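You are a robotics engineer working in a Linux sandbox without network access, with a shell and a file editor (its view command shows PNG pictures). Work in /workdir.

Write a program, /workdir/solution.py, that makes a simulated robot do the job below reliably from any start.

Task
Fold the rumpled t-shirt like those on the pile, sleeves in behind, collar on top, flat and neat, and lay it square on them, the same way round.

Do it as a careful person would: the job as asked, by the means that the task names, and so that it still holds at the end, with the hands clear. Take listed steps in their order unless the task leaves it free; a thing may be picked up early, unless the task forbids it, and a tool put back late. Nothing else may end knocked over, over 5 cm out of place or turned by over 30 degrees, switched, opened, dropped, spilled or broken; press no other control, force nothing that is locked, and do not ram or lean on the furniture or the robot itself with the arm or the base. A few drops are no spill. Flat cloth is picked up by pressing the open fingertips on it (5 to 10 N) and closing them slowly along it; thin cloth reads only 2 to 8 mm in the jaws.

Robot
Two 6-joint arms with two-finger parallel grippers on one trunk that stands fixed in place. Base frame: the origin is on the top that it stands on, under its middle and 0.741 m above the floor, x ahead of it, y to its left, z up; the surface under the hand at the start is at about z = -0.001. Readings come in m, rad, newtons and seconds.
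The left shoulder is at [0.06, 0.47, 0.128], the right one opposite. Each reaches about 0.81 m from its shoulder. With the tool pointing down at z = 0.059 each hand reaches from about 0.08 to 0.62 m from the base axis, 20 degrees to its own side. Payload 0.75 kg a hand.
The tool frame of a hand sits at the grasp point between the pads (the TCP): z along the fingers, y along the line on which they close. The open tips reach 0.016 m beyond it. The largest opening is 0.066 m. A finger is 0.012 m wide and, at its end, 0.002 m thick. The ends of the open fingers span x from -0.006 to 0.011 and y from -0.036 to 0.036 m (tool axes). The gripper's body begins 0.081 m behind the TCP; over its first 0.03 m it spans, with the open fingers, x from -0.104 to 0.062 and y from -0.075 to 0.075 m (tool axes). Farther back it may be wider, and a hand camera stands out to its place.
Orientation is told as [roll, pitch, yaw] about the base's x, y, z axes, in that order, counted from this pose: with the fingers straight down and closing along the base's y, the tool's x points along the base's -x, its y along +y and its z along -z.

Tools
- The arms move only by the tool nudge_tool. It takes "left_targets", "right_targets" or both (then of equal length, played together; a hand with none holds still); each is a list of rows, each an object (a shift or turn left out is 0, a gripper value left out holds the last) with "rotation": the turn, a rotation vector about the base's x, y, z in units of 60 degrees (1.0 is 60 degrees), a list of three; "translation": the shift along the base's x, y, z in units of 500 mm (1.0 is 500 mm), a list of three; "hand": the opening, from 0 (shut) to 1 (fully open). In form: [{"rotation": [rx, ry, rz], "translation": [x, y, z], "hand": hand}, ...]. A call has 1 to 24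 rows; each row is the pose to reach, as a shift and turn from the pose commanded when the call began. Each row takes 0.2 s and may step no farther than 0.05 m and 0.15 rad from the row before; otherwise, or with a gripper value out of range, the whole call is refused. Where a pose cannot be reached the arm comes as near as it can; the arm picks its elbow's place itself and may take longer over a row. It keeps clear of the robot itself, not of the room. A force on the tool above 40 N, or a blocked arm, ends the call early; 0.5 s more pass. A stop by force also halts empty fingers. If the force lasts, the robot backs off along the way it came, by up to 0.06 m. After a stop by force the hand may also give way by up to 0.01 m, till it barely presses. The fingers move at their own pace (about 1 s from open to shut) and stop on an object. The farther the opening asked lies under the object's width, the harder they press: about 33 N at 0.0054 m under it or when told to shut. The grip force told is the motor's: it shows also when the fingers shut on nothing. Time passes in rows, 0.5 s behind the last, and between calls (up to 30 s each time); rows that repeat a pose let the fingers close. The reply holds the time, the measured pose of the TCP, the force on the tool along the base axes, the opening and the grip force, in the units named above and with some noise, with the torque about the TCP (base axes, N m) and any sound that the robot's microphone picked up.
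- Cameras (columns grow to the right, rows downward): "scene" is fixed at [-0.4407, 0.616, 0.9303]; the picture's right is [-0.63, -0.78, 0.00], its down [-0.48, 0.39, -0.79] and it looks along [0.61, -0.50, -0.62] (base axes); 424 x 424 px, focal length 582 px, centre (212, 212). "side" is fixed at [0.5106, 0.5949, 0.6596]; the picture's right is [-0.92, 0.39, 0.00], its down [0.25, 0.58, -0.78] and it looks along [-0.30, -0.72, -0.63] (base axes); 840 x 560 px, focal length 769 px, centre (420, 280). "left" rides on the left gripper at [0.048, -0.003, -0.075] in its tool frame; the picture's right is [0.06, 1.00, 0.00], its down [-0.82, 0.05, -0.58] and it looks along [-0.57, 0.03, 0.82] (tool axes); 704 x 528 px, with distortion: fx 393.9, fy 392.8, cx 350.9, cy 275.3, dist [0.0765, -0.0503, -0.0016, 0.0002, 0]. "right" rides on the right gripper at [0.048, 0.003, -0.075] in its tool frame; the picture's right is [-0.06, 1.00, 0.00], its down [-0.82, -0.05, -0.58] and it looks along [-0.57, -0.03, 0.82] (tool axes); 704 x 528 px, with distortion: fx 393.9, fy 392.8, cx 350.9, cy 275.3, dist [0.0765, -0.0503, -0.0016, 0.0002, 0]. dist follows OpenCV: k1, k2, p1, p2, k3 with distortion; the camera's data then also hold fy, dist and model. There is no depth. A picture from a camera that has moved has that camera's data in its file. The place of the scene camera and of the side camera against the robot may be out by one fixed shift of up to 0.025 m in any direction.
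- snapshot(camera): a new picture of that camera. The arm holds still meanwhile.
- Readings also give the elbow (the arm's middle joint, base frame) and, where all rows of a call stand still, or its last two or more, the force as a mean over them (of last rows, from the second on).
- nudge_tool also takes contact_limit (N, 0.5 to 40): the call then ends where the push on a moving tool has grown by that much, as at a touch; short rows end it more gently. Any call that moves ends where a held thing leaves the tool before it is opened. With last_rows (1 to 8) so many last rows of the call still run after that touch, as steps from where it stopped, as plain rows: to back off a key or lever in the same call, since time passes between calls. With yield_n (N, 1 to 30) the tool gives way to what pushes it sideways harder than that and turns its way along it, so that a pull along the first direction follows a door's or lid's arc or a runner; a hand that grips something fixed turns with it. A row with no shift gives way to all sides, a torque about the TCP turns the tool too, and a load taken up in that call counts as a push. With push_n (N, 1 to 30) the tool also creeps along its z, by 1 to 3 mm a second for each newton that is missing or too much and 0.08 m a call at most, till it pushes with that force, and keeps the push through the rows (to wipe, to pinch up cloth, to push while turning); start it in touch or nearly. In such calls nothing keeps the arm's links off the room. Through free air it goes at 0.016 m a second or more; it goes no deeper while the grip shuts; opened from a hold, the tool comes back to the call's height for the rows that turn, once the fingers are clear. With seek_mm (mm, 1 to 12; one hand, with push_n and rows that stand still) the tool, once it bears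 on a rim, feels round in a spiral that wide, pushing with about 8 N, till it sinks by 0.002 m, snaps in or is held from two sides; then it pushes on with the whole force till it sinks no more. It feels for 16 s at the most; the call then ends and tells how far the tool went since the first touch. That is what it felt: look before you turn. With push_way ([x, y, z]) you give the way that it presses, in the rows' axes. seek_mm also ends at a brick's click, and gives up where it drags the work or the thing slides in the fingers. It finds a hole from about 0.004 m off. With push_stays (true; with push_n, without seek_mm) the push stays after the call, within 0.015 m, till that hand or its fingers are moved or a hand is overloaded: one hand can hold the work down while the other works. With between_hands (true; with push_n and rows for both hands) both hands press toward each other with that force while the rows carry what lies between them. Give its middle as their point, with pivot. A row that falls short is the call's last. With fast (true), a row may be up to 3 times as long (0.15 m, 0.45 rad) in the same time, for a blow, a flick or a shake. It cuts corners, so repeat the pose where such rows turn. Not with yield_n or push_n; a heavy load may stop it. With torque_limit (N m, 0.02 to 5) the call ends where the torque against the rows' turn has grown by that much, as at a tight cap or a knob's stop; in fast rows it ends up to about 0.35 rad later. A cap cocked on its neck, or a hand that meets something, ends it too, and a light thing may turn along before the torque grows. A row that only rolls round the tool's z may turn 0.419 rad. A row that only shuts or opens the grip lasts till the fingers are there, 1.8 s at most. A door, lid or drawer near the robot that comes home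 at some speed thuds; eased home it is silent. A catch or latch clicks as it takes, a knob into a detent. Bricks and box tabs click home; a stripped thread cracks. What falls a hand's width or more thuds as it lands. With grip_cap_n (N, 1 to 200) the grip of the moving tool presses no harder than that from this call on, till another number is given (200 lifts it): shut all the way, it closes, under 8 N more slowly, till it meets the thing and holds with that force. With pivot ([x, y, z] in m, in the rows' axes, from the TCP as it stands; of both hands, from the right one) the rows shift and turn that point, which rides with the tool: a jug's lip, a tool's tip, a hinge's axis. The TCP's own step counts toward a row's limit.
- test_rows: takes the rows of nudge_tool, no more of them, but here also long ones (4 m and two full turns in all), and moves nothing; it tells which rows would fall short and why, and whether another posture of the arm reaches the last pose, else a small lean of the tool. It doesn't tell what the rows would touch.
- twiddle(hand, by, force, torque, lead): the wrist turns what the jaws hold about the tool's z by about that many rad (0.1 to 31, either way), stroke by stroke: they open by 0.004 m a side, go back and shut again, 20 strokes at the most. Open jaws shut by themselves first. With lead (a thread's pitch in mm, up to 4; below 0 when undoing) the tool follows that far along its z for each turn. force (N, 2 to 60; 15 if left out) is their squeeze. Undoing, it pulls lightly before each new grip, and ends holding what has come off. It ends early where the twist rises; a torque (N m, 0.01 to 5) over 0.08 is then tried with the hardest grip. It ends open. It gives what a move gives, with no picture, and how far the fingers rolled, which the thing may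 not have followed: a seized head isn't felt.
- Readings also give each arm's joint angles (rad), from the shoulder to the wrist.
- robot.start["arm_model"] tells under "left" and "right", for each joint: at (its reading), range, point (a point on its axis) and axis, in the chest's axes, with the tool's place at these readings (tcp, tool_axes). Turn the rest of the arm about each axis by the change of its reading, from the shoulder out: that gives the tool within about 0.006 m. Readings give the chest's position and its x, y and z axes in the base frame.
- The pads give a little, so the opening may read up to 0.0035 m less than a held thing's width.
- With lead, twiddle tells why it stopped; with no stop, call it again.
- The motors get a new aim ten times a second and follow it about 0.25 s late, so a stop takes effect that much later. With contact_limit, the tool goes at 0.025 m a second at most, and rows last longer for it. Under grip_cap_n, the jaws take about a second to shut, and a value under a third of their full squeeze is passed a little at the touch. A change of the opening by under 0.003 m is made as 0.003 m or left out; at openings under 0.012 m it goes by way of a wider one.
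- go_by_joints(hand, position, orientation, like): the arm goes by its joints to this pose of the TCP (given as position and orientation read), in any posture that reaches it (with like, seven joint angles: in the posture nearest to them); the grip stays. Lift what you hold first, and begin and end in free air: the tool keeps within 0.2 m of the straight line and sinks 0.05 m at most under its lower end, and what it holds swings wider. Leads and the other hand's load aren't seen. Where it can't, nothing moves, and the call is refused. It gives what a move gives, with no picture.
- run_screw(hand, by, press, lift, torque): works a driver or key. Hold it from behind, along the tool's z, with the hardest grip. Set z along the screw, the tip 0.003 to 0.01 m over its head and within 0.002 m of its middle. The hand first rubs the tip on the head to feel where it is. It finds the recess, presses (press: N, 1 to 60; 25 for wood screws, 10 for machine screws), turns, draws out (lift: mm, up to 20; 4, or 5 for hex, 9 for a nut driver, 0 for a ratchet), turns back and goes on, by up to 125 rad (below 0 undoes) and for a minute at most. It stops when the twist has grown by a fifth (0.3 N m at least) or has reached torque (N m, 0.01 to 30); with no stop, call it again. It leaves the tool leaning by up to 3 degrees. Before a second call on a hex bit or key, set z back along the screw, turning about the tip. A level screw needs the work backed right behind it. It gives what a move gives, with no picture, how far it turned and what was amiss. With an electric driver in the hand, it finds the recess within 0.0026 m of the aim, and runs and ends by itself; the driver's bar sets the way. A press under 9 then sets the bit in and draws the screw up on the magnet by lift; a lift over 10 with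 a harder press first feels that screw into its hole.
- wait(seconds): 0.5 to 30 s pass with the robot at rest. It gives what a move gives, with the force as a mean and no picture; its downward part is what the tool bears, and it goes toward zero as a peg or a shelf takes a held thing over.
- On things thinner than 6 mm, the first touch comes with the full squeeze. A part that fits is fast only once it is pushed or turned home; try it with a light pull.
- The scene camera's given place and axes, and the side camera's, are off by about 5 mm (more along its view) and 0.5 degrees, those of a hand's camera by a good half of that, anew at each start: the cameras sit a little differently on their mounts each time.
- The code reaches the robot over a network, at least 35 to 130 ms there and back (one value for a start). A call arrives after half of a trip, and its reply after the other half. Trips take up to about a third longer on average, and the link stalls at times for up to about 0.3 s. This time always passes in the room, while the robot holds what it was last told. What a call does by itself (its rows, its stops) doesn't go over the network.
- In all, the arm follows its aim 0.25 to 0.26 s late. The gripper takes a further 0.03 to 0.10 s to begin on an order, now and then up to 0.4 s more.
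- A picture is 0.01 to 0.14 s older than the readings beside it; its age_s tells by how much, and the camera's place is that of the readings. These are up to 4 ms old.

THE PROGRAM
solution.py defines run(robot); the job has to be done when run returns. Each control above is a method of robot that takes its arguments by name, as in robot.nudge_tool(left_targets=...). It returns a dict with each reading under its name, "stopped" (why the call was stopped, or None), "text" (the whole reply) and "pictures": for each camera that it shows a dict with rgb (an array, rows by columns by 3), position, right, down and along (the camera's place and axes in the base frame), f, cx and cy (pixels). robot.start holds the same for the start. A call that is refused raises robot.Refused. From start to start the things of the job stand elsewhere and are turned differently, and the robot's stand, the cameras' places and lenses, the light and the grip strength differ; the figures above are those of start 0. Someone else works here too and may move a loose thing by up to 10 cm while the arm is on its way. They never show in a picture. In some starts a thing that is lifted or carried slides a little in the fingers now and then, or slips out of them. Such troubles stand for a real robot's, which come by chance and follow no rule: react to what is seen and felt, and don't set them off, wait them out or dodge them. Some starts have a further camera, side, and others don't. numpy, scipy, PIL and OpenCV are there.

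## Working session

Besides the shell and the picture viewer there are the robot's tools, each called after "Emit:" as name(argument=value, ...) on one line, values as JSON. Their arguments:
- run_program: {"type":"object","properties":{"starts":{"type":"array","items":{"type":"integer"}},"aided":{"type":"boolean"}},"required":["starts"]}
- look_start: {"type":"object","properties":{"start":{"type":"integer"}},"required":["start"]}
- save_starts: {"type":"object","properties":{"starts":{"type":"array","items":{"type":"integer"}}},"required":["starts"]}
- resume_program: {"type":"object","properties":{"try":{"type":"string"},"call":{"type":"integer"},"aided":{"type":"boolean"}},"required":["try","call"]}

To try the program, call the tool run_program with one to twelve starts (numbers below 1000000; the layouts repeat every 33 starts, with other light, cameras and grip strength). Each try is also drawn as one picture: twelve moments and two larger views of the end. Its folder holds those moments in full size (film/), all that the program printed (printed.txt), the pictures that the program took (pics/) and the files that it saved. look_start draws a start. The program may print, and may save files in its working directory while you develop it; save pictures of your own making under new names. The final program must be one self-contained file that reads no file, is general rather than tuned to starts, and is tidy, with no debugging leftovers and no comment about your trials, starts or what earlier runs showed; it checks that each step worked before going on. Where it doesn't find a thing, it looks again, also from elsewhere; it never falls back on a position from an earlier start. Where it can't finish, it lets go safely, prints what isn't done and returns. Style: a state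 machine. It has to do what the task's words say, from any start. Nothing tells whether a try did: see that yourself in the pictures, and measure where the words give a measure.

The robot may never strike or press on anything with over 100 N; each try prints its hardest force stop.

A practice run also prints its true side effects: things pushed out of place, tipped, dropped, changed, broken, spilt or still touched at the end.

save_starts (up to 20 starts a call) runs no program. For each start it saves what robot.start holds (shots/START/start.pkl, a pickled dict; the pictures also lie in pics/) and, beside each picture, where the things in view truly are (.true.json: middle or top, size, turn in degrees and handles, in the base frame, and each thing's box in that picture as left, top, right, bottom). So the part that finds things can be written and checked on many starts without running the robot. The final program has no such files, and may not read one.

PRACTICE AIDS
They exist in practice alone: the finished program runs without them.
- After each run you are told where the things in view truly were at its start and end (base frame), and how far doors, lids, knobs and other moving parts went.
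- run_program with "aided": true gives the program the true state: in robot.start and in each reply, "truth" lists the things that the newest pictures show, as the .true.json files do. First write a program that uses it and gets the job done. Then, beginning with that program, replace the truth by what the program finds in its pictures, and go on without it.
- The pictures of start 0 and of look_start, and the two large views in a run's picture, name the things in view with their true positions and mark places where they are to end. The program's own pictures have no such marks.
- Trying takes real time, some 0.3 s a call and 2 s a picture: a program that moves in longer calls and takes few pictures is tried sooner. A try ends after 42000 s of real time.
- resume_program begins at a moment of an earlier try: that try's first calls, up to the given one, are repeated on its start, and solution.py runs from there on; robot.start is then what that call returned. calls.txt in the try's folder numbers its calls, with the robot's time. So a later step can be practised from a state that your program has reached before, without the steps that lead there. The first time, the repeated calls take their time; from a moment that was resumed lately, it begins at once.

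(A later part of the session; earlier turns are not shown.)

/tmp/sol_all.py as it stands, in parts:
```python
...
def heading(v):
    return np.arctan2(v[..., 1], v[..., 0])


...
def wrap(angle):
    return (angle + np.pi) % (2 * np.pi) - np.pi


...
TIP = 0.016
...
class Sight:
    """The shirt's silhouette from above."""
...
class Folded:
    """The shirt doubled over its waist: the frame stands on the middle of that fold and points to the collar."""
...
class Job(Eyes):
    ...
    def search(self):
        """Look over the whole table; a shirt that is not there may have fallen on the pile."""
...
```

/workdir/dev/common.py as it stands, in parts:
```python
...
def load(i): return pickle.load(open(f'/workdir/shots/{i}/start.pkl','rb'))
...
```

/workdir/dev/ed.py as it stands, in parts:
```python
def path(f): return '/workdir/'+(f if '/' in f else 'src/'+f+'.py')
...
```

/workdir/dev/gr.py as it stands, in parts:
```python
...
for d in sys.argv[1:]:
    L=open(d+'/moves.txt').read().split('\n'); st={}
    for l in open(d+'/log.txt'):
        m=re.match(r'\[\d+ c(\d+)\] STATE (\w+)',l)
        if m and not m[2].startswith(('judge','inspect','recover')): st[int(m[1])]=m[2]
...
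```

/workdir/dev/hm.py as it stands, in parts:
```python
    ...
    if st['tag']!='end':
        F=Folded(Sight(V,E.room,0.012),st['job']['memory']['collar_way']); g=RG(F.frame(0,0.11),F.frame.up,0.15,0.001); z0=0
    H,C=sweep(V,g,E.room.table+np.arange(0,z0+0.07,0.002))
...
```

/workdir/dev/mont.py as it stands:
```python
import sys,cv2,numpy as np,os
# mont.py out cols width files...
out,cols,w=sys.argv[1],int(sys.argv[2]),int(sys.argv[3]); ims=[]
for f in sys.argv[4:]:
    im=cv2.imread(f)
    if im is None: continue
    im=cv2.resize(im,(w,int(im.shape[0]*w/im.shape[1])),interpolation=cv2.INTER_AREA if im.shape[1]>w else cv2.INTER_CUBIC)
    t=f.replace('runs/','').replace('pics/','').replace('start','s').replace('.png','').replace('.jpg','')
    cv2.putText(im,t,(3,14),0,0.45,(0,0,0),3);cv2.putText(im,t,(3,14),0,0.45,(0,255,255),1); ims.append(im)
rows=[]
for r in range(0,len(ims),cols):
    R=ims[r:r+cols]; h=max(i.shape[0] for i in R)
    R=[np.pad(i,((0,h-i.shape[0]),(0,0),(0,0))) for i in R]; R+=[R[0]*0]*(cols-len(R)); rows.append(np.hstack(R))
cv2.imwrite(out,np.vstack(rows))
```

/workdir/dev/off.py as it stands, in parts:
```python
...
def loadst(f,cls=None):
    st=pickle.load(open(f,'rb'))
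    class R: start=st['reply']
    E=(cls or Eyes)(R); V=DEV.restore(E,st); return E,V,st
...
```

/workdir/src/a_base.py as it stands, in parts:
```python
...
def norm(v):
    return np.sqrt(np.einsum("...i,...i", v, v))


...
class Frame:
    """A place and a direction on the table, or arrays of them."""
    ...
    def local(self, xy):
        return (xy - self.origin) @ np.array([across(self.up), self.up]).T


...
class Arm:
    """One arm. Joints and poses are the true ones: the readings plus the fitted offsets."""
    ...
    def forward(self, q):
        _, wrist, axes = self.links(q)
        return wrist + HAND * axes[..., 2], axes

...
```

View /workdir/pics/m.png

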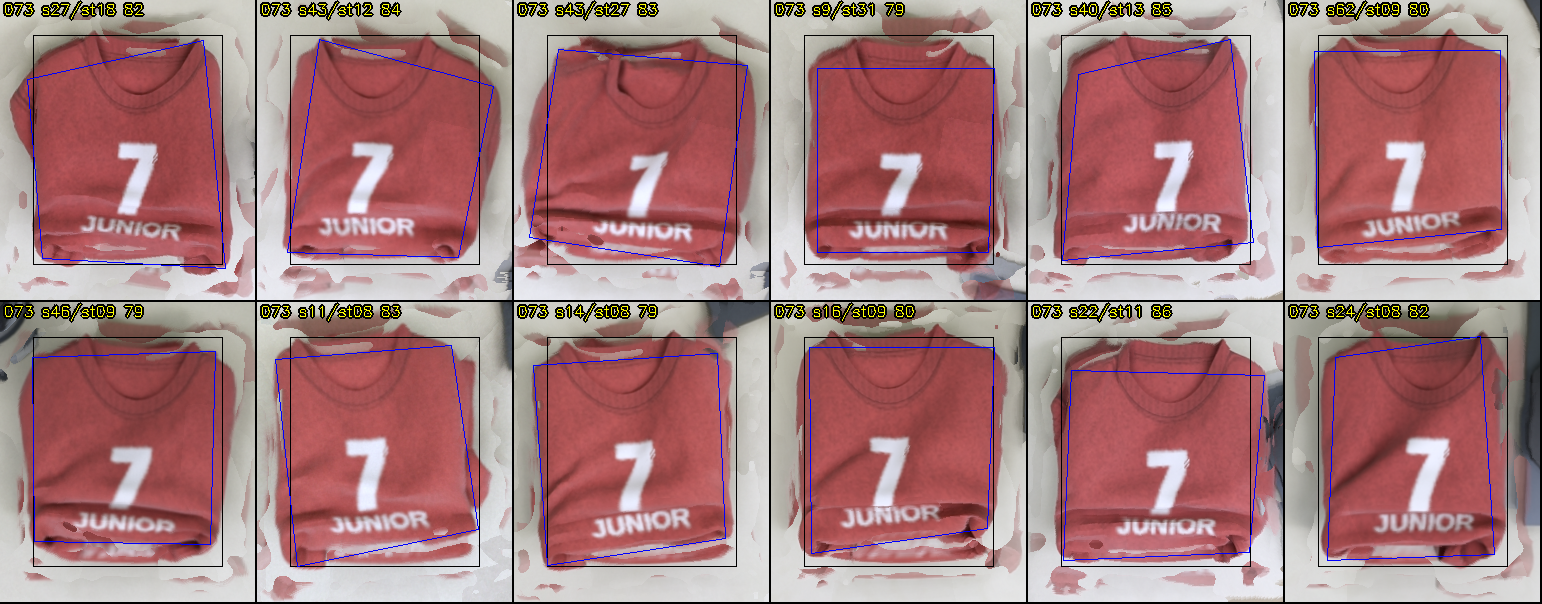

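```bash
cd /workdir/dev && R=../runs/073_start; python hm.py 6 ${R}27/st17.pkl ${R}43/st11.pkl ${R}43/st26.pkl ${R}9/st30.pkl ${R}40/st12.pkl ${R}62/st08.pkl ${R}46/st08.pkl ${R}11/st07.pkl ${R}14/st07.pkl ${R}16/st08.pkl ${R}22/st10.pkl ${R}24/st07.pkl && echo ok
```

```text
ok
```

View /workdir/pics/m.png

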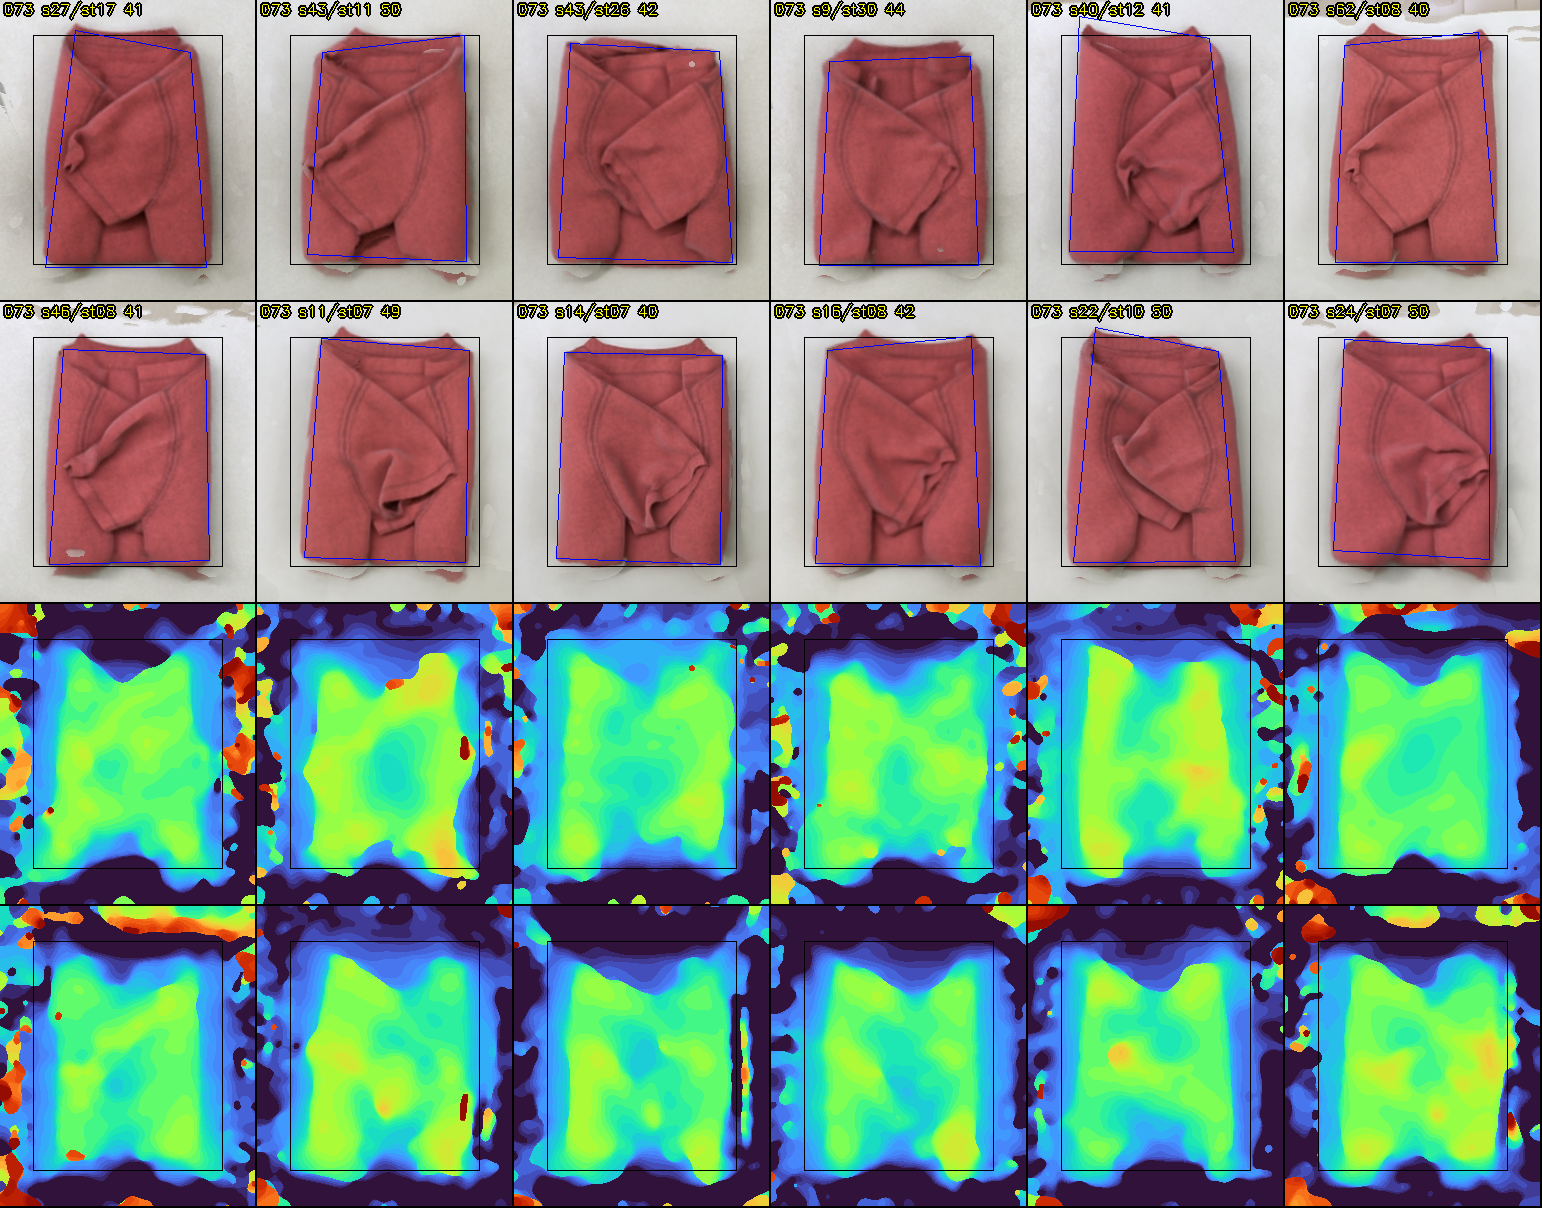

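```bash
cd /workdir/dev && cat > t40.py <<'E'
import pickle,sys,numpy as np
for i,f in enumerate(sys.argv[1:]):
    st=pickle.load(open(f,'rb')); t=st['truth']
    if i==0: print(t)
    print(f.split('runs/')[1],{k:v for k,v in t.items() if k in('size','top_z','turn_deg','yaw_deg')})
E
R=../runs/073_start; python t40.py ${R}27/st18.pkl ${R}43/st12.pkl ${R}43/st27.pkl ${R}9/st31.pkl ${R}40/st13.pkl ${R}62/st09.pkl ${R}46/st09.pkl ${R}11/st08.pkl ${R}14/st08.pkl ${R}16/st09.pkl ${R}22/st11.pkl ${R}24/st08.pkl; grep -h " stack [0-9]" ../runs/073_start*/log.txt | cut -c1-150; cat ../shots/0/pics/000_scene.true.json | head -c 1800
```

```text
{'name': 'red t-shirt', 'centre': [0.184, -0.233, 0.047], 'corners': [[0.058, -0.282, 0.054], [0.279, -0.342, 0.039], [0.305, -0.164, 0.038], [0.132, -0.115, 0.05]], 'top_z': 0.073, 'own_corners': [[0.276, -0.224, 0.039], [0.246, -0.297, 0.041], [0.152, -0.274, 0.033], [0.233, -0.214, 0.036]], 'lies_open': 0.29, 'neck': [0.294, -0.29, 0.034]}
073_start27/st18.pkl {'top_z': 0.073}
073_start43/st12.pkl {'top_z': 0.081}
073_start43/st27.pkl {'top_z': 0.08}
073_start9/st31.pkl {'top_z': 0.075}
073_start40/st13.pkl {'top_z': 0.084}
073_start62/st09.pkl {'top_z': 0.076}
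073_start46/st09.pkl {'top_z': 0.08}
073_start11/st08.pkl {'top_z': 0.075}
073_start14/st08.pkl {'top_z': 0.071}
073_start16/st09.pkl {'top_z': 0.072}
073_start22/st11.pkl {'top_z': 0.081}
073_start24/st08.pkl {'top_z': 0.07}
[1164 c226] stack 32.0 41.0 [9. 6.] [101. 115.] [108. 120.] [209. 235.] None
[1411 c230] stack 24.0 39.0 [3. 5.] [ 89. 114.] [108. 112.] [197. 226.] None
[1441 c254] stack 28.0 38.0 [8. 7.] [103. 102.] [100. 117.] [204. 220.] None
[1626 c283] stack 28.0 33.0 [-12.   7.] [108. 109.] [103. 107.] [210. 216.] None
[1393 c233] stack 36.0 40.0 [-10.  12.] [ 91. 113.] [ 90. 114.] [181. 227.] None
[2353 c440] stack 24.0 32.0 [-6.  7.] [103. 120.] [113. 111.] [216. 230.] it has not the size of the others
[1695 c320] stack 32.0 33.0 [-18.  11.] [ 91. 109.] [100. 114.] [191. 223.] None
[2013 c314] stack 32.0 34.0 [18.  8.] [111. 112.] [102. 109.] [213. 221.] it has not the size of the others
[4323 c662] stack 36.0 30.0 [-2. -0.] [111. 117.] [117. 103.] [228. 220.] it has not the size of the others
[1494 c241] stack 32.0 37.0 [4. 3.] [102. 105.] [103. 106.] [205. 211.] None
[1510 c246] stack 28.0 34.0 [6. 9.] [ 94. 111.] [ 99. 108.] [193. 219.] None
[5386 c784] stack 28.0 31.0 [2. 3.] [ 99. 116.] [ 93. 108.] [193. 224.] None
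{"time_s": 0.0, "things": [{"name": "red t-shirt", "centre": [0.285, 0.187, 0.021], "corners": [[0.178, 0.154, 0.014], [0.302, 0.094, 0.016], [0.386, 0.234, 0.01], [0.213, 0.294, 0.005]], "top_z": 0.064, "own_corners": [[0.239, 0.157, 0.002], [0.288, 0.194, 0.001], [0.327, 0.131, 0.0], [0.225, 0.295, 0.001]], "lies_open": 0.21, "neck": [0.325, 0.229, 0.001], "box": [111, 272, 204, 365]}, {"name": "folded red t-shirt", "centre": [0.16, -0.212, 0.03], "size": [0.189, 0.229, 0.021], "yaw": -112.0, "tilt": 0, "foot_top_z": [0.02, 0.041], "box": [278, 227, 382, 298]}, {"name": "folded red t-shirt", "centre": [0.17, -0.215, 0.009], "size": [0.189, 0.229, 0.021], "yaw": -115.0, "tilt": 0, "foot_top_z": [-0.003, 0.022], "box": [275, 244, 376, 303]}]}
```

```bash
cd /workdir/dev && cat t31.py; cat off.py | head -70; sed -n 95,259p ../src/a_base.py
```

```text
from off import *
DEV.quiet=True
for f in sys.argv[1:]:
    J,V,st=loadst(f,Job); s=DEV.adopt(J,V,st); J.measure_pile=lambda:True
    try:
        while s: s=s()
    except StopAsyncIteration: pass
    P=J.room.pile; print(f[8:],'pile',P.centre,round(np.degrees(heading(P.up))))
    for r in sorted(DEV.last,key=lambda r:r.arm.name):
        t=r.hold.track; n=len(t); k=[1,6,12]+list(range(n-16,n,3)); 
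        print(' ',r.arm.name[0],'cost %.1f'%r.cost,'slant %.1f splay %.2f'%(wrap(r.hold.inward-heading(J.fold.frame.up)),t[-1,5]),'top',np.round(P.local(t[n-16,:2])*1e3),'splay',np.round(r.leans[k,0]*10).astype(int),'tilt',np.round(r.leans[k,1]*10).astype(int))
import os,sys,pickle,glob,json
os.environ['OFFLINE']='1'
src=''.join(open(f).read() for f in ['/workdir/src/dev.py']+sorted(glob.glob('/workdir/src/[a-z]_*.py')))
open('/tmp/sol_all.py','w').write(src); exec(compile(src,'/tmp/sol_all.py','exec'))
def mkviews(raw,arms=None,cal=True):
    arms=arms or (Arm('left',1),Arm('right',-1)); out=[]
    for p,n,q,off,mount in raw:
        a=arms[n=='right']; a.joints=q
        if cal: a.offsets,a.mount=off,mount
        p=dict(p); p['rgb']=cv2.imdecode(p['rgb'],1); out.append(View(p,a,q))
    return arms,out
def tile(ims,cols,path='/workdir/pics/m.png',scale=1):
    h=max(i.shape[0] for i in ims); w=max(i.shape[1] for i in ims)
    ims=[np.pad(i if i.ndim==3 else np.dstack([i]*3),((0,h-i.shape[0]+2),(0,w-i.shape[1]+2),(0,0))) for i in ims]
    ims+=[ims[0]*0]*(-len(ims)%cols)
    im=np.vstack([np.hstack(ims[r:r+cols]) for r in range(0,len(ims),cols)])
    if scale!=1: im=cv2.resize(im,None,fx=scale,fy=scale,interpolation=cv2.INTER_AREA)
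    cv2.imwrite(path,np.ascontiguousarray(im[...,::-1]))
def label(im,t):
    im=np.ascontiguousarray(im); cv2.putText(im,str(t),(3,14),0,0.5,(0,0,0),3); cv2.putText(im,str(t),(3,14),0,0.5,(255,255,0),1); return im
def loadst(f,cls=None):
    st=pickle.load(open(f,'rb'))
    class R: start=st['reply']
    E=(cls or Eyes)(R); V=DEV.restore(E,st); return E,V,st
def px(g,p): return tuple(np.round(g.cell(np.asarray(p)[:2])[::-1]).astype(int).tolist())
def draw_truth(im,g,ts):
    if ts:
        for i,k in zip('CDABN',ts['own_corners']+[ts['neck']]): cv2.circle(im,px(g,k),2,(0,0,255),-1); cv2.putText(im,i,px(g,k),0,0.45,(0,0,160))
def layouts():
    out={}
    for s,(d,T) in pickle.load(open('/workdir/dev/layouts.pkl','rb')).items():
        r=Room(); r.__dict__.update(d)
        if d['pile']: r.pile=Packet.__new__(Packet); r.pile.__dict__.update(d['pile'])
        out[s]=(r,T)
    return out
def draw_room(r,g):
    P=g.points(); im=np.full(g.shape+(3,),235,'u1'); im[r.on_table(P)<0]=(150,120,90)
    for n,o in r.walls: im[P@n>o]=(60,60,60)
    im[r.off_plates(P)<0]=(150,150,190); im[norm(P)<0.05]=0
    for s in (1,-1): im[norm(P-[0.06,0.47*s])<0.09]=(70,70,110)
    if r.pile: im[r.pile.outside(P)<0]=(200,60,60); cv2.line(im,px(g,r.pile.centre),px(g,r.pile.centre+0.1*r.pile.up),(255,255,255),2)
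    return im
def use(*names):
    for n in names: exec(open(f'/workdir/dev/{n}.py').read(),globals())
sys.tracebacklimit=-2
def draw_sight(S,E,T=None,half=0.3,n=300,M=None):
    c=(S.cloth.max(0)+S.cloth.min(0))/2; g=Grid(c-half,c+half,2*half/n); im=np.clip(Mosaic(S.views,g,E.room.table+S.height).colour*220,0,255).astype('u1')
    if M: cv2.polylines(im,[np.array([px(g,p) for p in M.frame(*OUTLINE.T)])],True,(0,150,0))
    for p in S.outline[::4]: cv2.circle(im,px(g,p),0,(0,0,0))
    for k in S.corners:
        if k.angle<140: cv2.putText(im,'%d'%k.angle,tuple(np.add(px(g,k.tip-0.03*k.inward),(-10,4)).tolist()),0,0.35,(0,0,0))
    if M:
        for k in M.sleeves:
            if k: cv2.circle(im,px(g,k.tip),5,(0,200,0))
    draw_truth(im,g,T); return im,g
    def local(self, xy):
        return (xy - self.origin) @ np.array([across(self.up), self.up]).T


# ---------------------------------------------------------------- the arms

LEFT_SHOULDER = np.array([0.06, 0.47, 0.128])
UPPER_ARM, FOREARM, HAND, UPPER_ARM_BEND = 0.3059, 0.3, 0.1998, 0.1958
JOINT_LOW = np.array([-2.96, -1.73, 0.12, -2.0, 0.12, -2.9])
JOINT_HIGH = np.array([2.96, 1.16, 3.0, 2.0, 2.1, 2.9])
TIP = 0.016
FULL_REACH = 0.603
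PUSH_DEPTH = 0.004
FULL_OPENING = 0.066
CAMERA_PLACE = np.array([0.048, 0.0, -0.075])
CAMERA_TILT = 0.61
ROW_STEP, ROW_TURN, MAX_ROWS = 0.048, 0.145, 24
# Spheres (x, y, z, radius) in tool axes that wrap the hand.
HAND_SPHERES = np.array([
    [0, 0, -0.035, 0.022], [0, 0.048, -0.1, 0.036], [0, -0.048, -0.1, 0.036],
    [-0.082, 0, -0.108, 0.038], [0.045, 0, -0.085, 0.022], [0, 0, -0.15, 0.04],
    [0, 0, -0.2, 0.04]])
ARM_RADII = np.r_[HAND_SPHERES[:, 3], np.full(6, 0.036)]


def pose_of(reply, name):
    turn = Rotation.from_euler("xyz", reply[name + "_orientation"]).as_matrix()
    return np.array(reply[name + "_position"], float), turn @ tool_axes(0.0)


class Arm:
    """One arm. Joints and poses are the true ones: the readings plus the fitted offsets."""

    def __init__(self, name, side):
        self.name, self.side = name, side
        self.shoulder = LEFT_SHOULDER * (1, side, 1)
        self.offsets = np.zeros(6)
        self.mount = np.zeros(6)
        self.joints = None
        self.commanded = None
        self.anchored = False
        self.hand = 1.0

    def read_joints(self, reply):
        q, s = reply[self.name + "_joint angles"], -self.side
        return np.array([s * q[0], q[1], q[3], s * q[4], q[5], s * q[6]])

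    def links(self, q):
        waist, upper, bend, twist, tilt, roll = np.moveaxis(q, -1, 0)
        elbow = self.shoulder + UPPER_ARM * (rot_z(waist) @ rot_y(upper + UPPER_ARM_BEND))[..., 2]
        forearm = rot_z(waist) @ rot_y(upper + bend)
        return elbow, elbow + FOREARM * forearm[..., 2], forearm @ rot_z(twist) @ rot_y(tilt) @ rot_z(roll)

    def forward(self, q):
        _, wrist, axes = self.links(q)
        return wrist + HAND * axes[..., 2], axes

    def solve(self, place, axes):
        """The joints for poses of the tool, and which of the poses are in reach."""
        wrist = place - HAND * axes[..., 2] - self.shoulder
        reach = np.clip(norm(wrist), 0.12, FULL_REACH)
        waist, slope = heading(wrist), np.arctan2(norm(wrist[..., :2]), wrist[..., 2])
        gap = UPPER_ARM ** 2 - FOREARM ** 2
        upper = slope - np.arccos((reach ** 2 + gap) / (2 * UPPER_ARM * reach)) - UPPER_ARM_BEND
        fore = slope + np.arccos((reach ** 2 - gap) / (2 * FOREARM * reach))
        m = rot_y(-fore) @ rot_z(-waist) @ axes
        q = np.stack([waist, upper, fore - upper, np.arctan2(m[..., 1, 2], m[..., 0, 2]),
                      np.arccos(np.clip(m[..., 2, 2], -1, 1)), np.arctan2(m[..., 2, 1], -m[..., 2, 0])], -1)
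        return q, (reach == norm(wrist)) & (q > JOINT_LOW).all(-1) & (q < JOINT_HIGH).all(-1)

    def inverse(self, place, axes):
        q, reached = self.solve(place, axes)
        return q if reached else None

    def spheres(self, q):
        elbow, wrist, axes = self.links(q)
        hand = wrist[..., None, :] + (HAND_SPHERES[:, :3] + HAND * UP) @ np.swapaxes(axes, -1, -2)
        forearm = elbow[..., None, :] + np.linspace(0, 0.85, 6)[:, None] * (wrist - elbow)[..., None, :]
        return np.concatenate([hand, forearm], -2)

    def bearing(self, xy):
        return heading(np.asarray(xy)[..., :2] - self.shoulder[:2])

    @property
    def pose(self):
        return self.forward(self.joints)


class Rig:
    """Both arms behind the robot's controls."""

    def __init__(self, robot):
        self.robot, self.reply = robot, robot.start
        self.left, self.right = Arm("left", 1), Arm("right", -1)
        self.arms = (self.left, self.right)
        for arm in self.arms:
            self.adopt_reading(arm)

    def adopt_reading(self, arm):
        arm.commanded, arm.anchored = pose_of(self.reply, arm.name), False
        arm.joints = arm.read_joints(self.reply) + arm.offsets

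    def anchor(self, arm):
        """Command the present pose absolutely, so that the base of the relative rows is known."""
        place, axes = arm.commanded
        angles = Rotation.from_matrix(axes @ tool_axes(0.0).T).as_euler("xyz")
        try:
            self.reply = self.robot.go_by_joints(hand=arm.name, position=place.tolist(), orientation=angles.tolist())
        except self.robot.Refused:
            return
        arm.anchored = True

    def measured(self, arm):
        return arm.forward(arm.read_joints(self.reply) + arm.offsets)

    def opening(self, arm):
        return self.reply[arm.name + "_opening"]

    def play(self, paths, fast=False, **options):
        """Run rows of (joints, opening) for each arm. Tells whether they ran to their end."""
        scale = 3.0 if fast else 1.0
        rows = {arm: [] for arm in paths}
        last = {arm: arm.commanded for arm in paths}
        for step in zip(*paths.values()):
            goals = {arm: arm.forward(q - arm.offsets) for arm, (q, _) in zip(paths, step)}
            shifts = {arm: (p - last[arm][0], rotvec(r @ last[arm][1].T)) for arm, (p, r) in goals.items()}
            parts = 1 + int(max(max(norm(d) / 0.0495, norm(t) / 0.149) for d, t in shifts.values()) / scale)
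            for arm, (_, hand) in zip(paths, step):
                (p, r), (d, t) = last[arm], shifts[arm]
                rows[arm] += [(p + f * d, rot(f * t) @ r, hand) for f in np.arange(1, parts + 1) / parts]
            last = goals
        if fast:
            options["fast"] = True
        for end in reversed(range(len(next(iter(rows.values()))), 0, -MAX_ROWS)):
            batch = {arm: rows[arm][max(end - MAX_ROWS, 0):end] for arm in rows}
            targets = {arm.name + "_targets": [
                {"translation": ((p - arm.commanded[0]) / 0.5).tolist(),
                 "rotation": (rotvec(r @ arm.commanded[1].T) / np.radians(60)).tolist(),
                 "hand": float(hand)} for p, r, hand in batch[arm]] for arm in batch}
            self.reply = self.robot.nudge_tool(**targets, **options)
            for arm in batch:
                arm.commanded, arm.hand = batch[arm][-1][:2], batch[arm][-1][2]
            DEV.call(self, batch, options)  #DEV
            if self.reply["stopped"] or max(norm(pose_of(self.reply, arm.name)[0] - arm.commanded[0]) for arm in batch) > 0.055:
                for arm in batch:
                    self.adopt_reading(arm)
                return False
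        for arm in paths:
            arm.joints = paths[arm][-1][0]
            if "push_n" in options:
                self.follow_creep(arm)
        return True

    def follow_creep(self, arm):
        """A push leaves the commanded pose a little under the surface that it met."""
        place, axes = arm.commanded
        place = at(place, pose_of(self.reply, arm.name)[0][2] - PUSH_DEPTH)
        arm.commanded, arm.anchored = (place, axes), False
        arm.joints = arm.solve(place, axes)[0] + arm.offsets

    def snapshot(self, arm):
        picture = self.robot.snapshot(camera=arm.name)["pictures"][arm.name]
        return View(picture, arm, arm.read_joints(self.reply))
```

```bash
cd /workdir/dev && cat > t41.py <<'E'
from off import *
import re
for f in sys.argv[1:]:
    st=pickle.load(open(f,'rb')); P=st['room']['pile']; F=Frame(P['centre'],P['up']); D=Frame(np.zeros(2),P['up'])
    plan=pickle.load(open(f.replace('/st','/plan').replace('_planart','_start'),'rb')); n=st['n']
    L=[l for l in open(os.path.dirname(f)+'/moves.txt') if n<int(re.search(r'c(\d+)\]',l).group(1))<n+40]
    k=[i for i,l in enumerate(L) if 'push_n' in l][0]; j=[i for i,l in enumerate(L) if i>k and 'op 0.45' in l][0]
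    print(f.split('runs/')[1])
    for name,inw,tr,Q in sorted(plan,key=lambda p:-F.local(p[2][-1,:2])[0]):
        a=Arm(name,1 if name=='left' else -1); s=[x for x in L[j-1].split('|') if x.startswith(' '+name[0])][0]
        err=np.array(re.search(r'err \[(.*?)\]',s).group(1).split(),float)
        z=[a.forward(Q[i])[1] for i in (-14,-1)]
        print('  ',name[0],'end',np.round(F.local(tr[-1,:2])*1e3),'top',np.round(F.local(tr[-13,:2])*1e3),'err',np.round(D.local(err[:2])),err[2],'z',*[np.round(np.r_[D.local(m[:2,2]),m[2,2]],1) for m in z],'y',np.round(np.r_[D.local(z[1][:2,1]),z[1][2,1]],1),s.split('op')[1].split()[1:3],'reach %.2f'%norm(tr[-1,:2]-a.shoulder[:2]))
E
R=../runs/073_start; python t41.py ${R}27/st17.pkl ${R}43/st11.pkl ${R}43/st26.pkl ${R}9/st30.pkl ${R}40/st12.pkl ${R}62/st08.pkl ${R}46/st08.pkl ${R}11/st07.pkl ${R}14/st07.pkl ${R}16/st08.pkl ${R}22/st10.pkl ${R}24/st07.pkl; sed -n 1,95p ../src/a_base.py | grep -A3 "def across\|class Frame\|def tool_axes"
```

```text
073_start27/st17.pkl
   l end [ 74. -87.] top [ 72. 154.] err [0. 1.] -10.0 z [-0.8  0.5 -0.2] [-0.8  0.2 -0.6] y [-0.   1.   0.3] ['0.0049', '20.5'] reach 0.61
   r end [-72. -88.] top [-74. 153.] err [0. 1.] 7.0 z [ 0.5  0.  -0.9] [ 0.3  0.3 -0.9] y [ 0.  -0.9 -0.3] ['0.0048', '32.9'] reach 0.20
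073_start43/st11.pkl
   l end [ 73. -84.] top [ 71. 153.] err [1. 9.] -5.0 z [-0.5 -0.  -0.9] [-0.4 -0.  -0.9] y [-0.  1. -0.] ['0.0046', '32.9'] reach 0.62
   r end [-69. -86.] top [-71. 152.] err [-0.  2.] 6.0 z [ 0.8  0.  -0.6] [ 0.7 -0.  -0.7] y [ 0. -1.  0.] ['0.004', '33.4'] reach 0.22
073_start43/st26.pkl
   l end [ 80. -84.] top [ 80. 150.] err [4. 8.] -7.0 z [-0.5 -0.  -0.9] [-0.4 -0.  -0.9] y [-0.  1. -0.] ['0.0026', '33.1'] reach 0.61
   r end [-80. -84.] top [-80. 150.] err [0. 1.] 4.0 z [ 0.8  0.  -0.6] [ 0.7 -0.  -0.7] y [ 0. -1.  0.] ['0.0043', '33.3'] reach 0.22
073_start9/st30.pkl
   l end [ 73. -81.] top [ 83. 147.] err [0. 3.] -2.0 z [-0.9  0.1 -0.5] [-0.8  0.2 -0.6] y [0.  1.  0.3] ['0.0045', '33.6'] reach 0.68
   r end [-77. -75.] top [-67. 153.] err [-2.  3.] 5.0 z [ 0.5 -0.  -0.9] [ 0.5 -0.2 -0.9] y [-0.  -1.   0.2] ['0.0045', '33.1'] reach 0.20
073_start40/st12.pkl
   r end [ 77. -87.] top [ 75. 154.] err [2. 1.] -2.0 z [-0.5  0.5 -0.7] [-0.5  0.2 -0.8] y [-0.   1.   0.3] ['0.0039', '28.5'] reach 0.57
   l end [-75. -88.] top [-77. 153.] err [2. 7.] -1.0 z [ 0.9  0.  -0.3] [ 0.9  0.1 -0.3] y [ 0.  -1.  -0.3] ['0.0045', '28.8'] reach 0.36
073_start62/st08.pkl
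   r end [ 74. -86.] top [ 73. 152.] err [3. 2.] -2.0 z [-0.6  0.6 -0.5] [-0.5  0.2 -0.8] y [-0.   1.   0.3] ['0.0044', '27.2'] reach 0.58
   l end [-72. -87.] top [-73. 151.] err [-2.  5.] 0.0 z [ 0.8  0.  -0.6] [ 0.8  0.2 -0.6] y [-0.   1.   0.3] ['0.0034', '27.5'] reach 0.36
073_start46/st08.pkl
   r end [ 70. -81.] top [ 63. 150.] err [4. 7.] -8.0 z [-0.5  0.7 -0.4] [-0.5  0.2 -0.8] y [ 0.  -1.  -0.3] ['0.0048', '32.5'] reach 0.61
   l end [-70. -86.] top [-78. 145.] err [2. 4.] 2.0 z [ 0.5  0.  -0.9] [ 0.5  0.3 -0.8] y [ 0.  -1.  -0.3] ['0.0043', '33.3'] reach 0.26
073_start11/st07.pkl
   r end [ 75. -85.] top [ 72. 153.] err [4. 7.] -6.0 z [-0.8  0.2 -0.6] [-0.8  0.2 -0.6] y [-0.   1.   0.3] ['0.006', '22.6'] reach 0.66
   l end [-72. -87.] top [-75. 151.] err [-1.  9.] -0.0 z [ 0.5  0.  -0.9] [ 0.5  0.3 -0.8] y [-0.   1.   0.3] ['0.003', '23.7'] reach 0.33
073_start14/st07.pkl
   r end [ 73. -81.] top [ 72. 148.] err [0. 3.] -1.0 z [-0.8  0.4 -0.5] [-0.7  0.1 -0.7] y [-0.   1.   0.1] ['0.0054', '32.0'] reach 0.66
   l end [-73. -81.] top [-74. 148.] err [-0.  8.] -0.0 z [ 0.5  0.  -0.9] [ 0.5  0.3 -0.8] y [-0.   1.   0.3] ['0.0033', '31.8'] reach 0.35
073_start16/st08.pkl
   r end [ 76. -83.] top [ 72. 151.] err [3. 7.] -9.0 z [-0.7  0.2 -0.7] [-0.8  0.2 -0.6] y [-0.   1.   0.3] ['0.0058', '23.3'] reach 0.66
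   l end [-73. -85.] top [-77. 149.] err [-0.  9.] 1.0 z [ 0.5  0.3 -0.8] [ 0.5  0.3 -0.8] y [-0.   1.   0.3] ['0.0032', '23.6'] reach 0.27
073_start22/st10.pkl
   l end [ 78. -85.] top [ 74. 152.] err [3. 0.] -6.0 z [-0.8  0.5 -0.3] [-0.6  0.1 -0.8] y [-0.   1.   0.2] ['0.0042', '32.4'] reach 0.63
   r end [-75. -87.] top [-78. 150.] err [0. 1.] 7.0 z [ 0.5  0.  -0.9] [ 0.2  0.5 -0.8] y [ 0.  -0.9 -0.5] ['0.0044', '31.7'] reach 0.17
073_start24/st07.pkl
   r end [ 73. -84.] top [ 71. 151.] err [2. 5.] 0.0 z [-0.6  0.7 -0.4] [-0.8  0.2 -0.6] y [-0.   1.   0.3] ['0.0063', '5.2'] reach 0.66
   l end [-69. -85.] top [-71. 150.] err [1. 0.] 8.0 z [ 0.4  0.2 -0.9] [ 0.4  0.4 -0.8] y [ 0.  -0.9 -0.5] ['0.0042', '21.9'] reach 0.19
def across(v):
    return np.stack([-v[..., 1], v[..., 0]], -1)


--
def tool_axes(yaw, lean=0.0):
    """Fingers down, closing across `yaw`, their tips swung towards `yaw` by `lean`."""
    return rot_z(yaw) @ rot_y(np.pi - lean)

--
class Frame:
    """A place and a direction on the table, or arrays of them."""

    def __init__(self, origin, up):
```

```bash
cd /workdir/dev && cat pc.py; cat > t42.py <<'E'
from off import *
import re
ims=[]
for f in sys.argv[1:]:
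    E,V,st=loadst(f); F=Folded(Sight(V,E.room,0.013),st['job']['memory']['collar_way']); D=Frame(np.zeros(2),F.frame.up)
    plan=pickle.load(open(f.replace('/st','/plan').replace('_planart','_start'),'rb')); n=st['n']
    L=[l for l in open(os.path.dirname(f)+'/moves.txt') if n<int(re.search(r'c(\d+)\]',l).group(1))<n+40]
    k=[i for i,l in enumerate(L) if 'push_n' in l][0]
    print(f.split('runs/')[1],L[k][:14],'w',round(F.width*1e3),'site',F.frame.origin,round(np.degrees(heading(F.frame.up))))
    for name,inw,tr,Q in sorted(plan,key=lambda p:p[0]):
        a=E.arms[name=='right']; s=[[x for x in L[j].split('|') if x.startswith(' '+name[0])][0] for j in (k,k+1)]
        err=[np.array(re.search(r'err \[(.*?)\]',x).group(1).split(),float) for x in s]
        p,m=a.forward(Q[1]); tip=p+m@[0.0025,0,TIP]+err[0]/1e3
        print('  ',name[0],'tip',np.round(F.frame.local(tip[:2])*1e3),round((tip[2]-E.room.table)*1e3),'err',np.round(D.local(err[0][:2])),np.round(D.local(err[1][:2])),'slant %.1f'%wrap(inw-heading(F.frame.up)),'z',np.round(np.r_[D.local(m[:2,2]),m[2,2]],1),'y',np.round(np.r_[D.local(m[:2,1]),m[2,1]],1),s[1].split('op')[1].split()[1:3],'reach %.2f'%norm(tr[0,:2]-a.shoulder[:2]))
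E
R=../runs/073_start; python t42.py ${R}27/st17.pkl ${R}43/st11.pkl ${R}43/st26.pkl ${R}9/st30.pkl ${R}40/st12.pkl ${R}62/st08.pkl ${R}46/st08.pkl ${R}11/st07.pkl ${R}14/st07.pkl ${R}16/st08.pkl ${R}22/st10.pkl ${R}24/st07.pkl
```

```text
import sys,glob,subprocess
# pc.py cols width run_start:call ...  -> the snapshots of these calls
fs=[]
for a in sys.argv[3:]:
    d,c=a.split(':'); d='/workdir/runs/'+d.replace('_','_start')
    calls=[int(l.split()[0]) for l in open(d+'/calls.txt') if 'snapshot' in l]
    pics=sorted((p for p in glob.glob(d+'/pics/*.png')),key=lambda p:int(p.split('/')[-1].split('_')[0]))
    k=min(i for i,n in enumerate(calls) if n>=int(c)); fs.append(pics[k-len(calls)])
subprocess.run(['python','/workdir/dev/mont.py','/workdir/pics/m.png',*sys.argv[1:3],*fs])
073_start27/st17.pkl [2183 c421] t  w 163 site [0.403 0.126] 161
   l tip [-70.   6.] 8 err [-3.  1.] [3. 2.] slant 0.8 z [ 0.4  0.  -0.9] y [-0.7 -0.7 -0.3] ['0.0055', '21.7'] reach 0.45
   r tip [70.  5.] 7 err [ 3. -0.] [-2.  4.] slant -0.8 z [-0.3  0.1 -0.9] y [-0.7  0.7  0.3] ['0.0055', '33.0'] reach 0.62
073_start43/st11.pkl [1844 c296] t  w 159 site [0.415 0.125] 145
   l tip [-70.   6.] 8 err [-4.  1.] [2. 3.] slant 0.8 z [ 0.2  0.3 -1. ] y [-0.7 -0.7 -0.3] ['0.0053', '32.9'] reach 0.48
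   r tip [67.  4.] 9 err [ 2. -1.] [-1.  1.] slant -0.8 z [-0.5 -0.1 -0.9] y [-0.7  0.7  0.3] ['0.0043', '32.9'] reach 0.63
073_start43/st26.pkl [4138 c644] t  w 177 site [0.396 0.105] 147
   l tip [-76.   6.] 8 err [-2.  1.] [2. 3.] slant 0.8 z [ 0.2  0.3 -1. ] y [-0.7 -0.7 -0.3] ['0.0033', '32.7'] reach 0.48
   r tip [75.  5.] 8 err [1. 0.] [-2.  2.] slant -0.8 z [-0.4  0.  -0.9] y [-0.7  0.7  0.3] ['0.0053', '32.6'] reach 0.59
073_start9/st30.pkl [5179 c766] t  w 167 site [0.405 0.069] 160
   l tip [-70.   7.] 8 err [-2.  2.] [4. 2.] slant 0.8 z [ 0.4  0.  -0.9] y [-0.7 -0.7 -0.3] ['0.0051', '32.5'] reach 0.49
   r tip [72.  4.] 5 err [ 3. -1.] [-1.  1.] slant -0.8 z [-0.2  0.3 -1. ] y [-0.7  0.7  0.3] ['0.0054', '32.9'] reach 0.57
073_start40/st12.pkl [1539 c302] t  w 169 site [ 0.118 -0.163] -15
   l tip [72.  4.] 10 err [ 2. -1.] [-0.  2.] slant -0.8 z [-0.6 -0.2 -0.8] y [-0.7  0.7  0.3] ['0.0048', '29.3'] reach 0.57
   r tip [-71.   6.] 6 err [-1.  1.] [-1.  1.] slant 0.8 z [ 0.2  0.3 -1. ] y [-0.7 -0.7 -0.3] ['0.0042', '28.9'] reach 0.24
073_start62/st08.pkl [1321 c228] t  w 163 site [ 0.129 -0.136] -11
   l tip [69.  5.] 8 err [ 2. -0.] [-2.  1.] slant -0.8 z [-0.4  0.  -0.9] y [ 0.7 -0.7 -0.3] ['0.0039', '27.2'] reach 0.55
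   r tip [-68.   6.] 7 err [-1.  1.] [-1.  0.] slant 0.8 z [ 0.2  0.3 -1. ] y [-0.7 -0.7 -0.3] ['0.0052', '26.8'] reach 0.27
073_start46/st08.pkl [1199 c222] t  w 158 site [ 0.141 -0.167] -4
   l tip [65.  5.] 8 err [ 1. -0.] [-1.  1.] slant -0.8 z [-0.3  0.1 -0.9] y [-0.7  0.7  0.3] ['0.0069', '9.7'] reach 0.58
   r tip [-65.   6.] 8 err [-1.  1.] [0. 1.] slant 0.8 z [ 0.2  0.3 -1. ] y [0.7 0.7 0.3] ['0.0057', '32.9'] reach 0.25
073_start11/st07.pkl [948 c207] t 3 w 164 site [ 0.171 -0.048] -24
   l tip [70.  6.] 7 err [3. 1.] [0. 1.] slant -0.8 z [-0.2  0.3 -1. ] y [ 0.7 -0.7 -0.3] ['0.0035', '23.6'] reach 0.48
   r tip [-66.   5.] 10 err [ 1. -0.] [1. 1.] slant 0.8 z [ 0.4  0.  -0.9] y [-0.7 -0.7 -0.3] ['0.0067', '22.6'] reach 0.37
073_start14/st07.pkl [1138 c212] t  w 163 site [ 0.182 -0.029] -27
   l tip [70.  4.] 8 err [ 3. -1.] [ 2. -1.] slant -0.8 z [-0.2  0.3 -1. ] y [ 0.7 -0.7 -0.3] ['0.0039', '31.6'] reach 0.47
   r tip [-68.   8.] 8 err [-1.  3.] [0. 2.] slant 0.8 z [ 0.4  0.  -0.9] y [-0.7 -0.7 -0.3] ['0.0063', '32.3'] reach 0.39
073_start16/st08.pkl [1223 c234] t  w 166 site [ 0.181 -0.089] -18
   l tip [69.  4.] 7 err [ 1. -1.] [-1. -1.] slant -0.8 z [-0.2  0.3 -1. ] y [ 0.7 -0.7 -0.3] ['0.0035', '22.8'] reach 0.52
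   r tip [-68.   6.] 9 err [0. 1.] [0. 1.] slant 0.8 z [ 0.4  0.  -0.9] y [-0.7 -0.7 -0.3] ['0.0067', '23.2'] reach 0.33
073_start22/st10.pkl [1299 c264] t  w 169 site [0.38  0.122] 169
   l tip [-72.   5.] 7 err [-2.  0.] [3. 1.] slant 0.8 z [ 0.4  0.  -0.9] y [-0.7 -0.7 -0.3] ['0.0052', '32.0'] reach 0.43
   r tip [73.  3.] 9 err [ 3. -2.] [-1.  3.] slant -0.8 z [-0.3  0.1 -0.9] y [-0.7  0.7  0.3] ['0.005', '31.8'] reach 0.61
073_start24/st07.pkl [1095 c215] t  w 158 site [ 0.149 -0.03 ] -3
   l tip [65.  4.] 12 err [-0. -1.] [-1.  1.] slant -0.4 z [-0.4  0.1 -0.9] y [-0.4  0.9  0.3] ['0.005', '22.1'] reach 0.45
   r tip [-66.   4.] 11 err [-1. -1.] [-1. -1.] slant 0.8 z [ 0.4  0.  -0.9] y [-0.7 -0.7 -0.3] ['0.008', '9.7'] reach 0.39
```

```bash
cd /workdir/dev && python pc.py 4 390 073_11:208 073_14:213 073_16:235 073_46:223 073_11:209 073_14:214 073_16:236 073_46:224 && echo ok
```

```text
ok
```

View /workdir/pics/m.png

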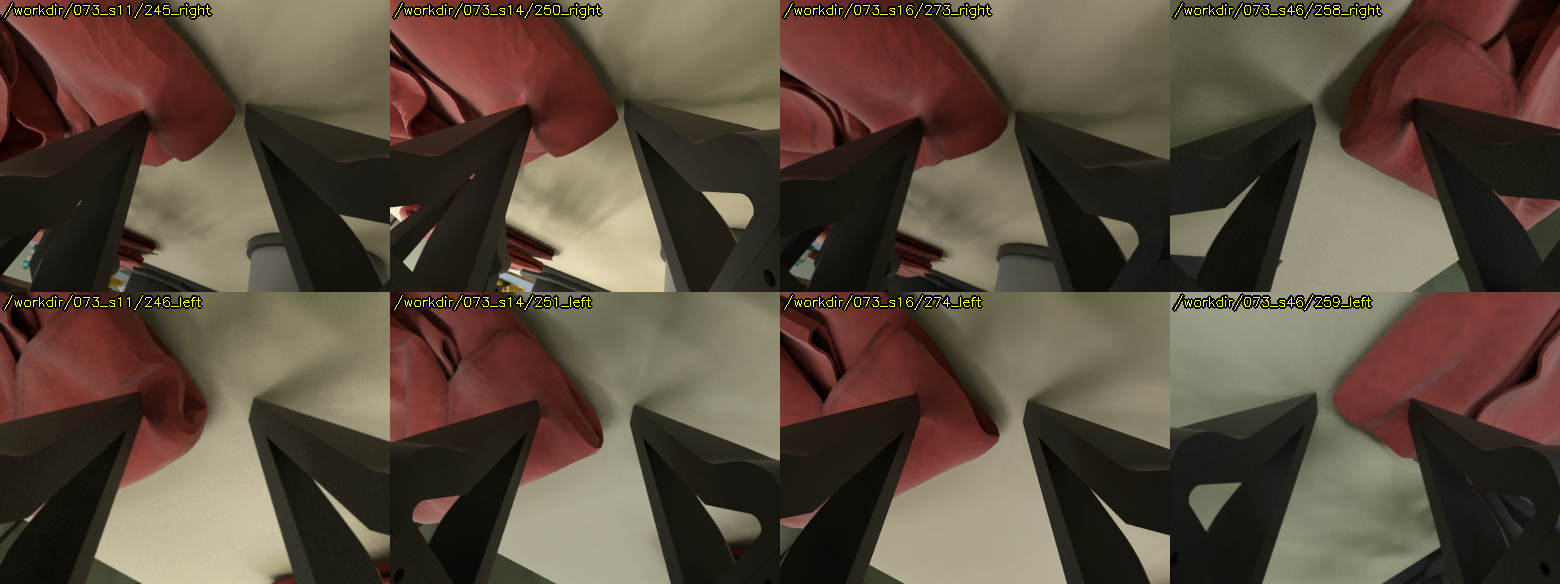

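```bash
cd /workdir/dev && R=../runs/073_start; python hm.py 6 ${R}9/st31.pkl ${R}40/st13.pkl ${R}62/st09.pkl ${R}46/st09.pkl ${R}11/st08.pkl ${R}16/st09.pkl && ls ../runs/073_start46 ../runs/073_start46/film && python - <<'E'
import cv2,numpy as np
a=cv2.imread('/workdir/pics/m.png'); print(a.shape)
E
```

```text
../runs/073_start46:
calls.txt
film
film.png
log.txt
moves.txt
pics
plan01.pkl
plan02.pkl
plan03.pkl
plan04.pkl
plan05.pkl
plan06.pkl
plan07.pkl
plan08.pkl
printed.txt
solution.py
st01.pkl
st02.pkl
st03.pkl
st04.pkl
st05.pkl
st06.pkl
st07.pkl
st08.pkl
st09.pkl

../runs/073_start46/film:
00_0s.png
01_19s.png
02_47s.png
03_71s.png
04_106s.png
05_129s.png
06_165s.png
07_200s.png
08_255s.png
09_298s.png
10_373s.png
11_428s.png
(604, 1542, 3)
```

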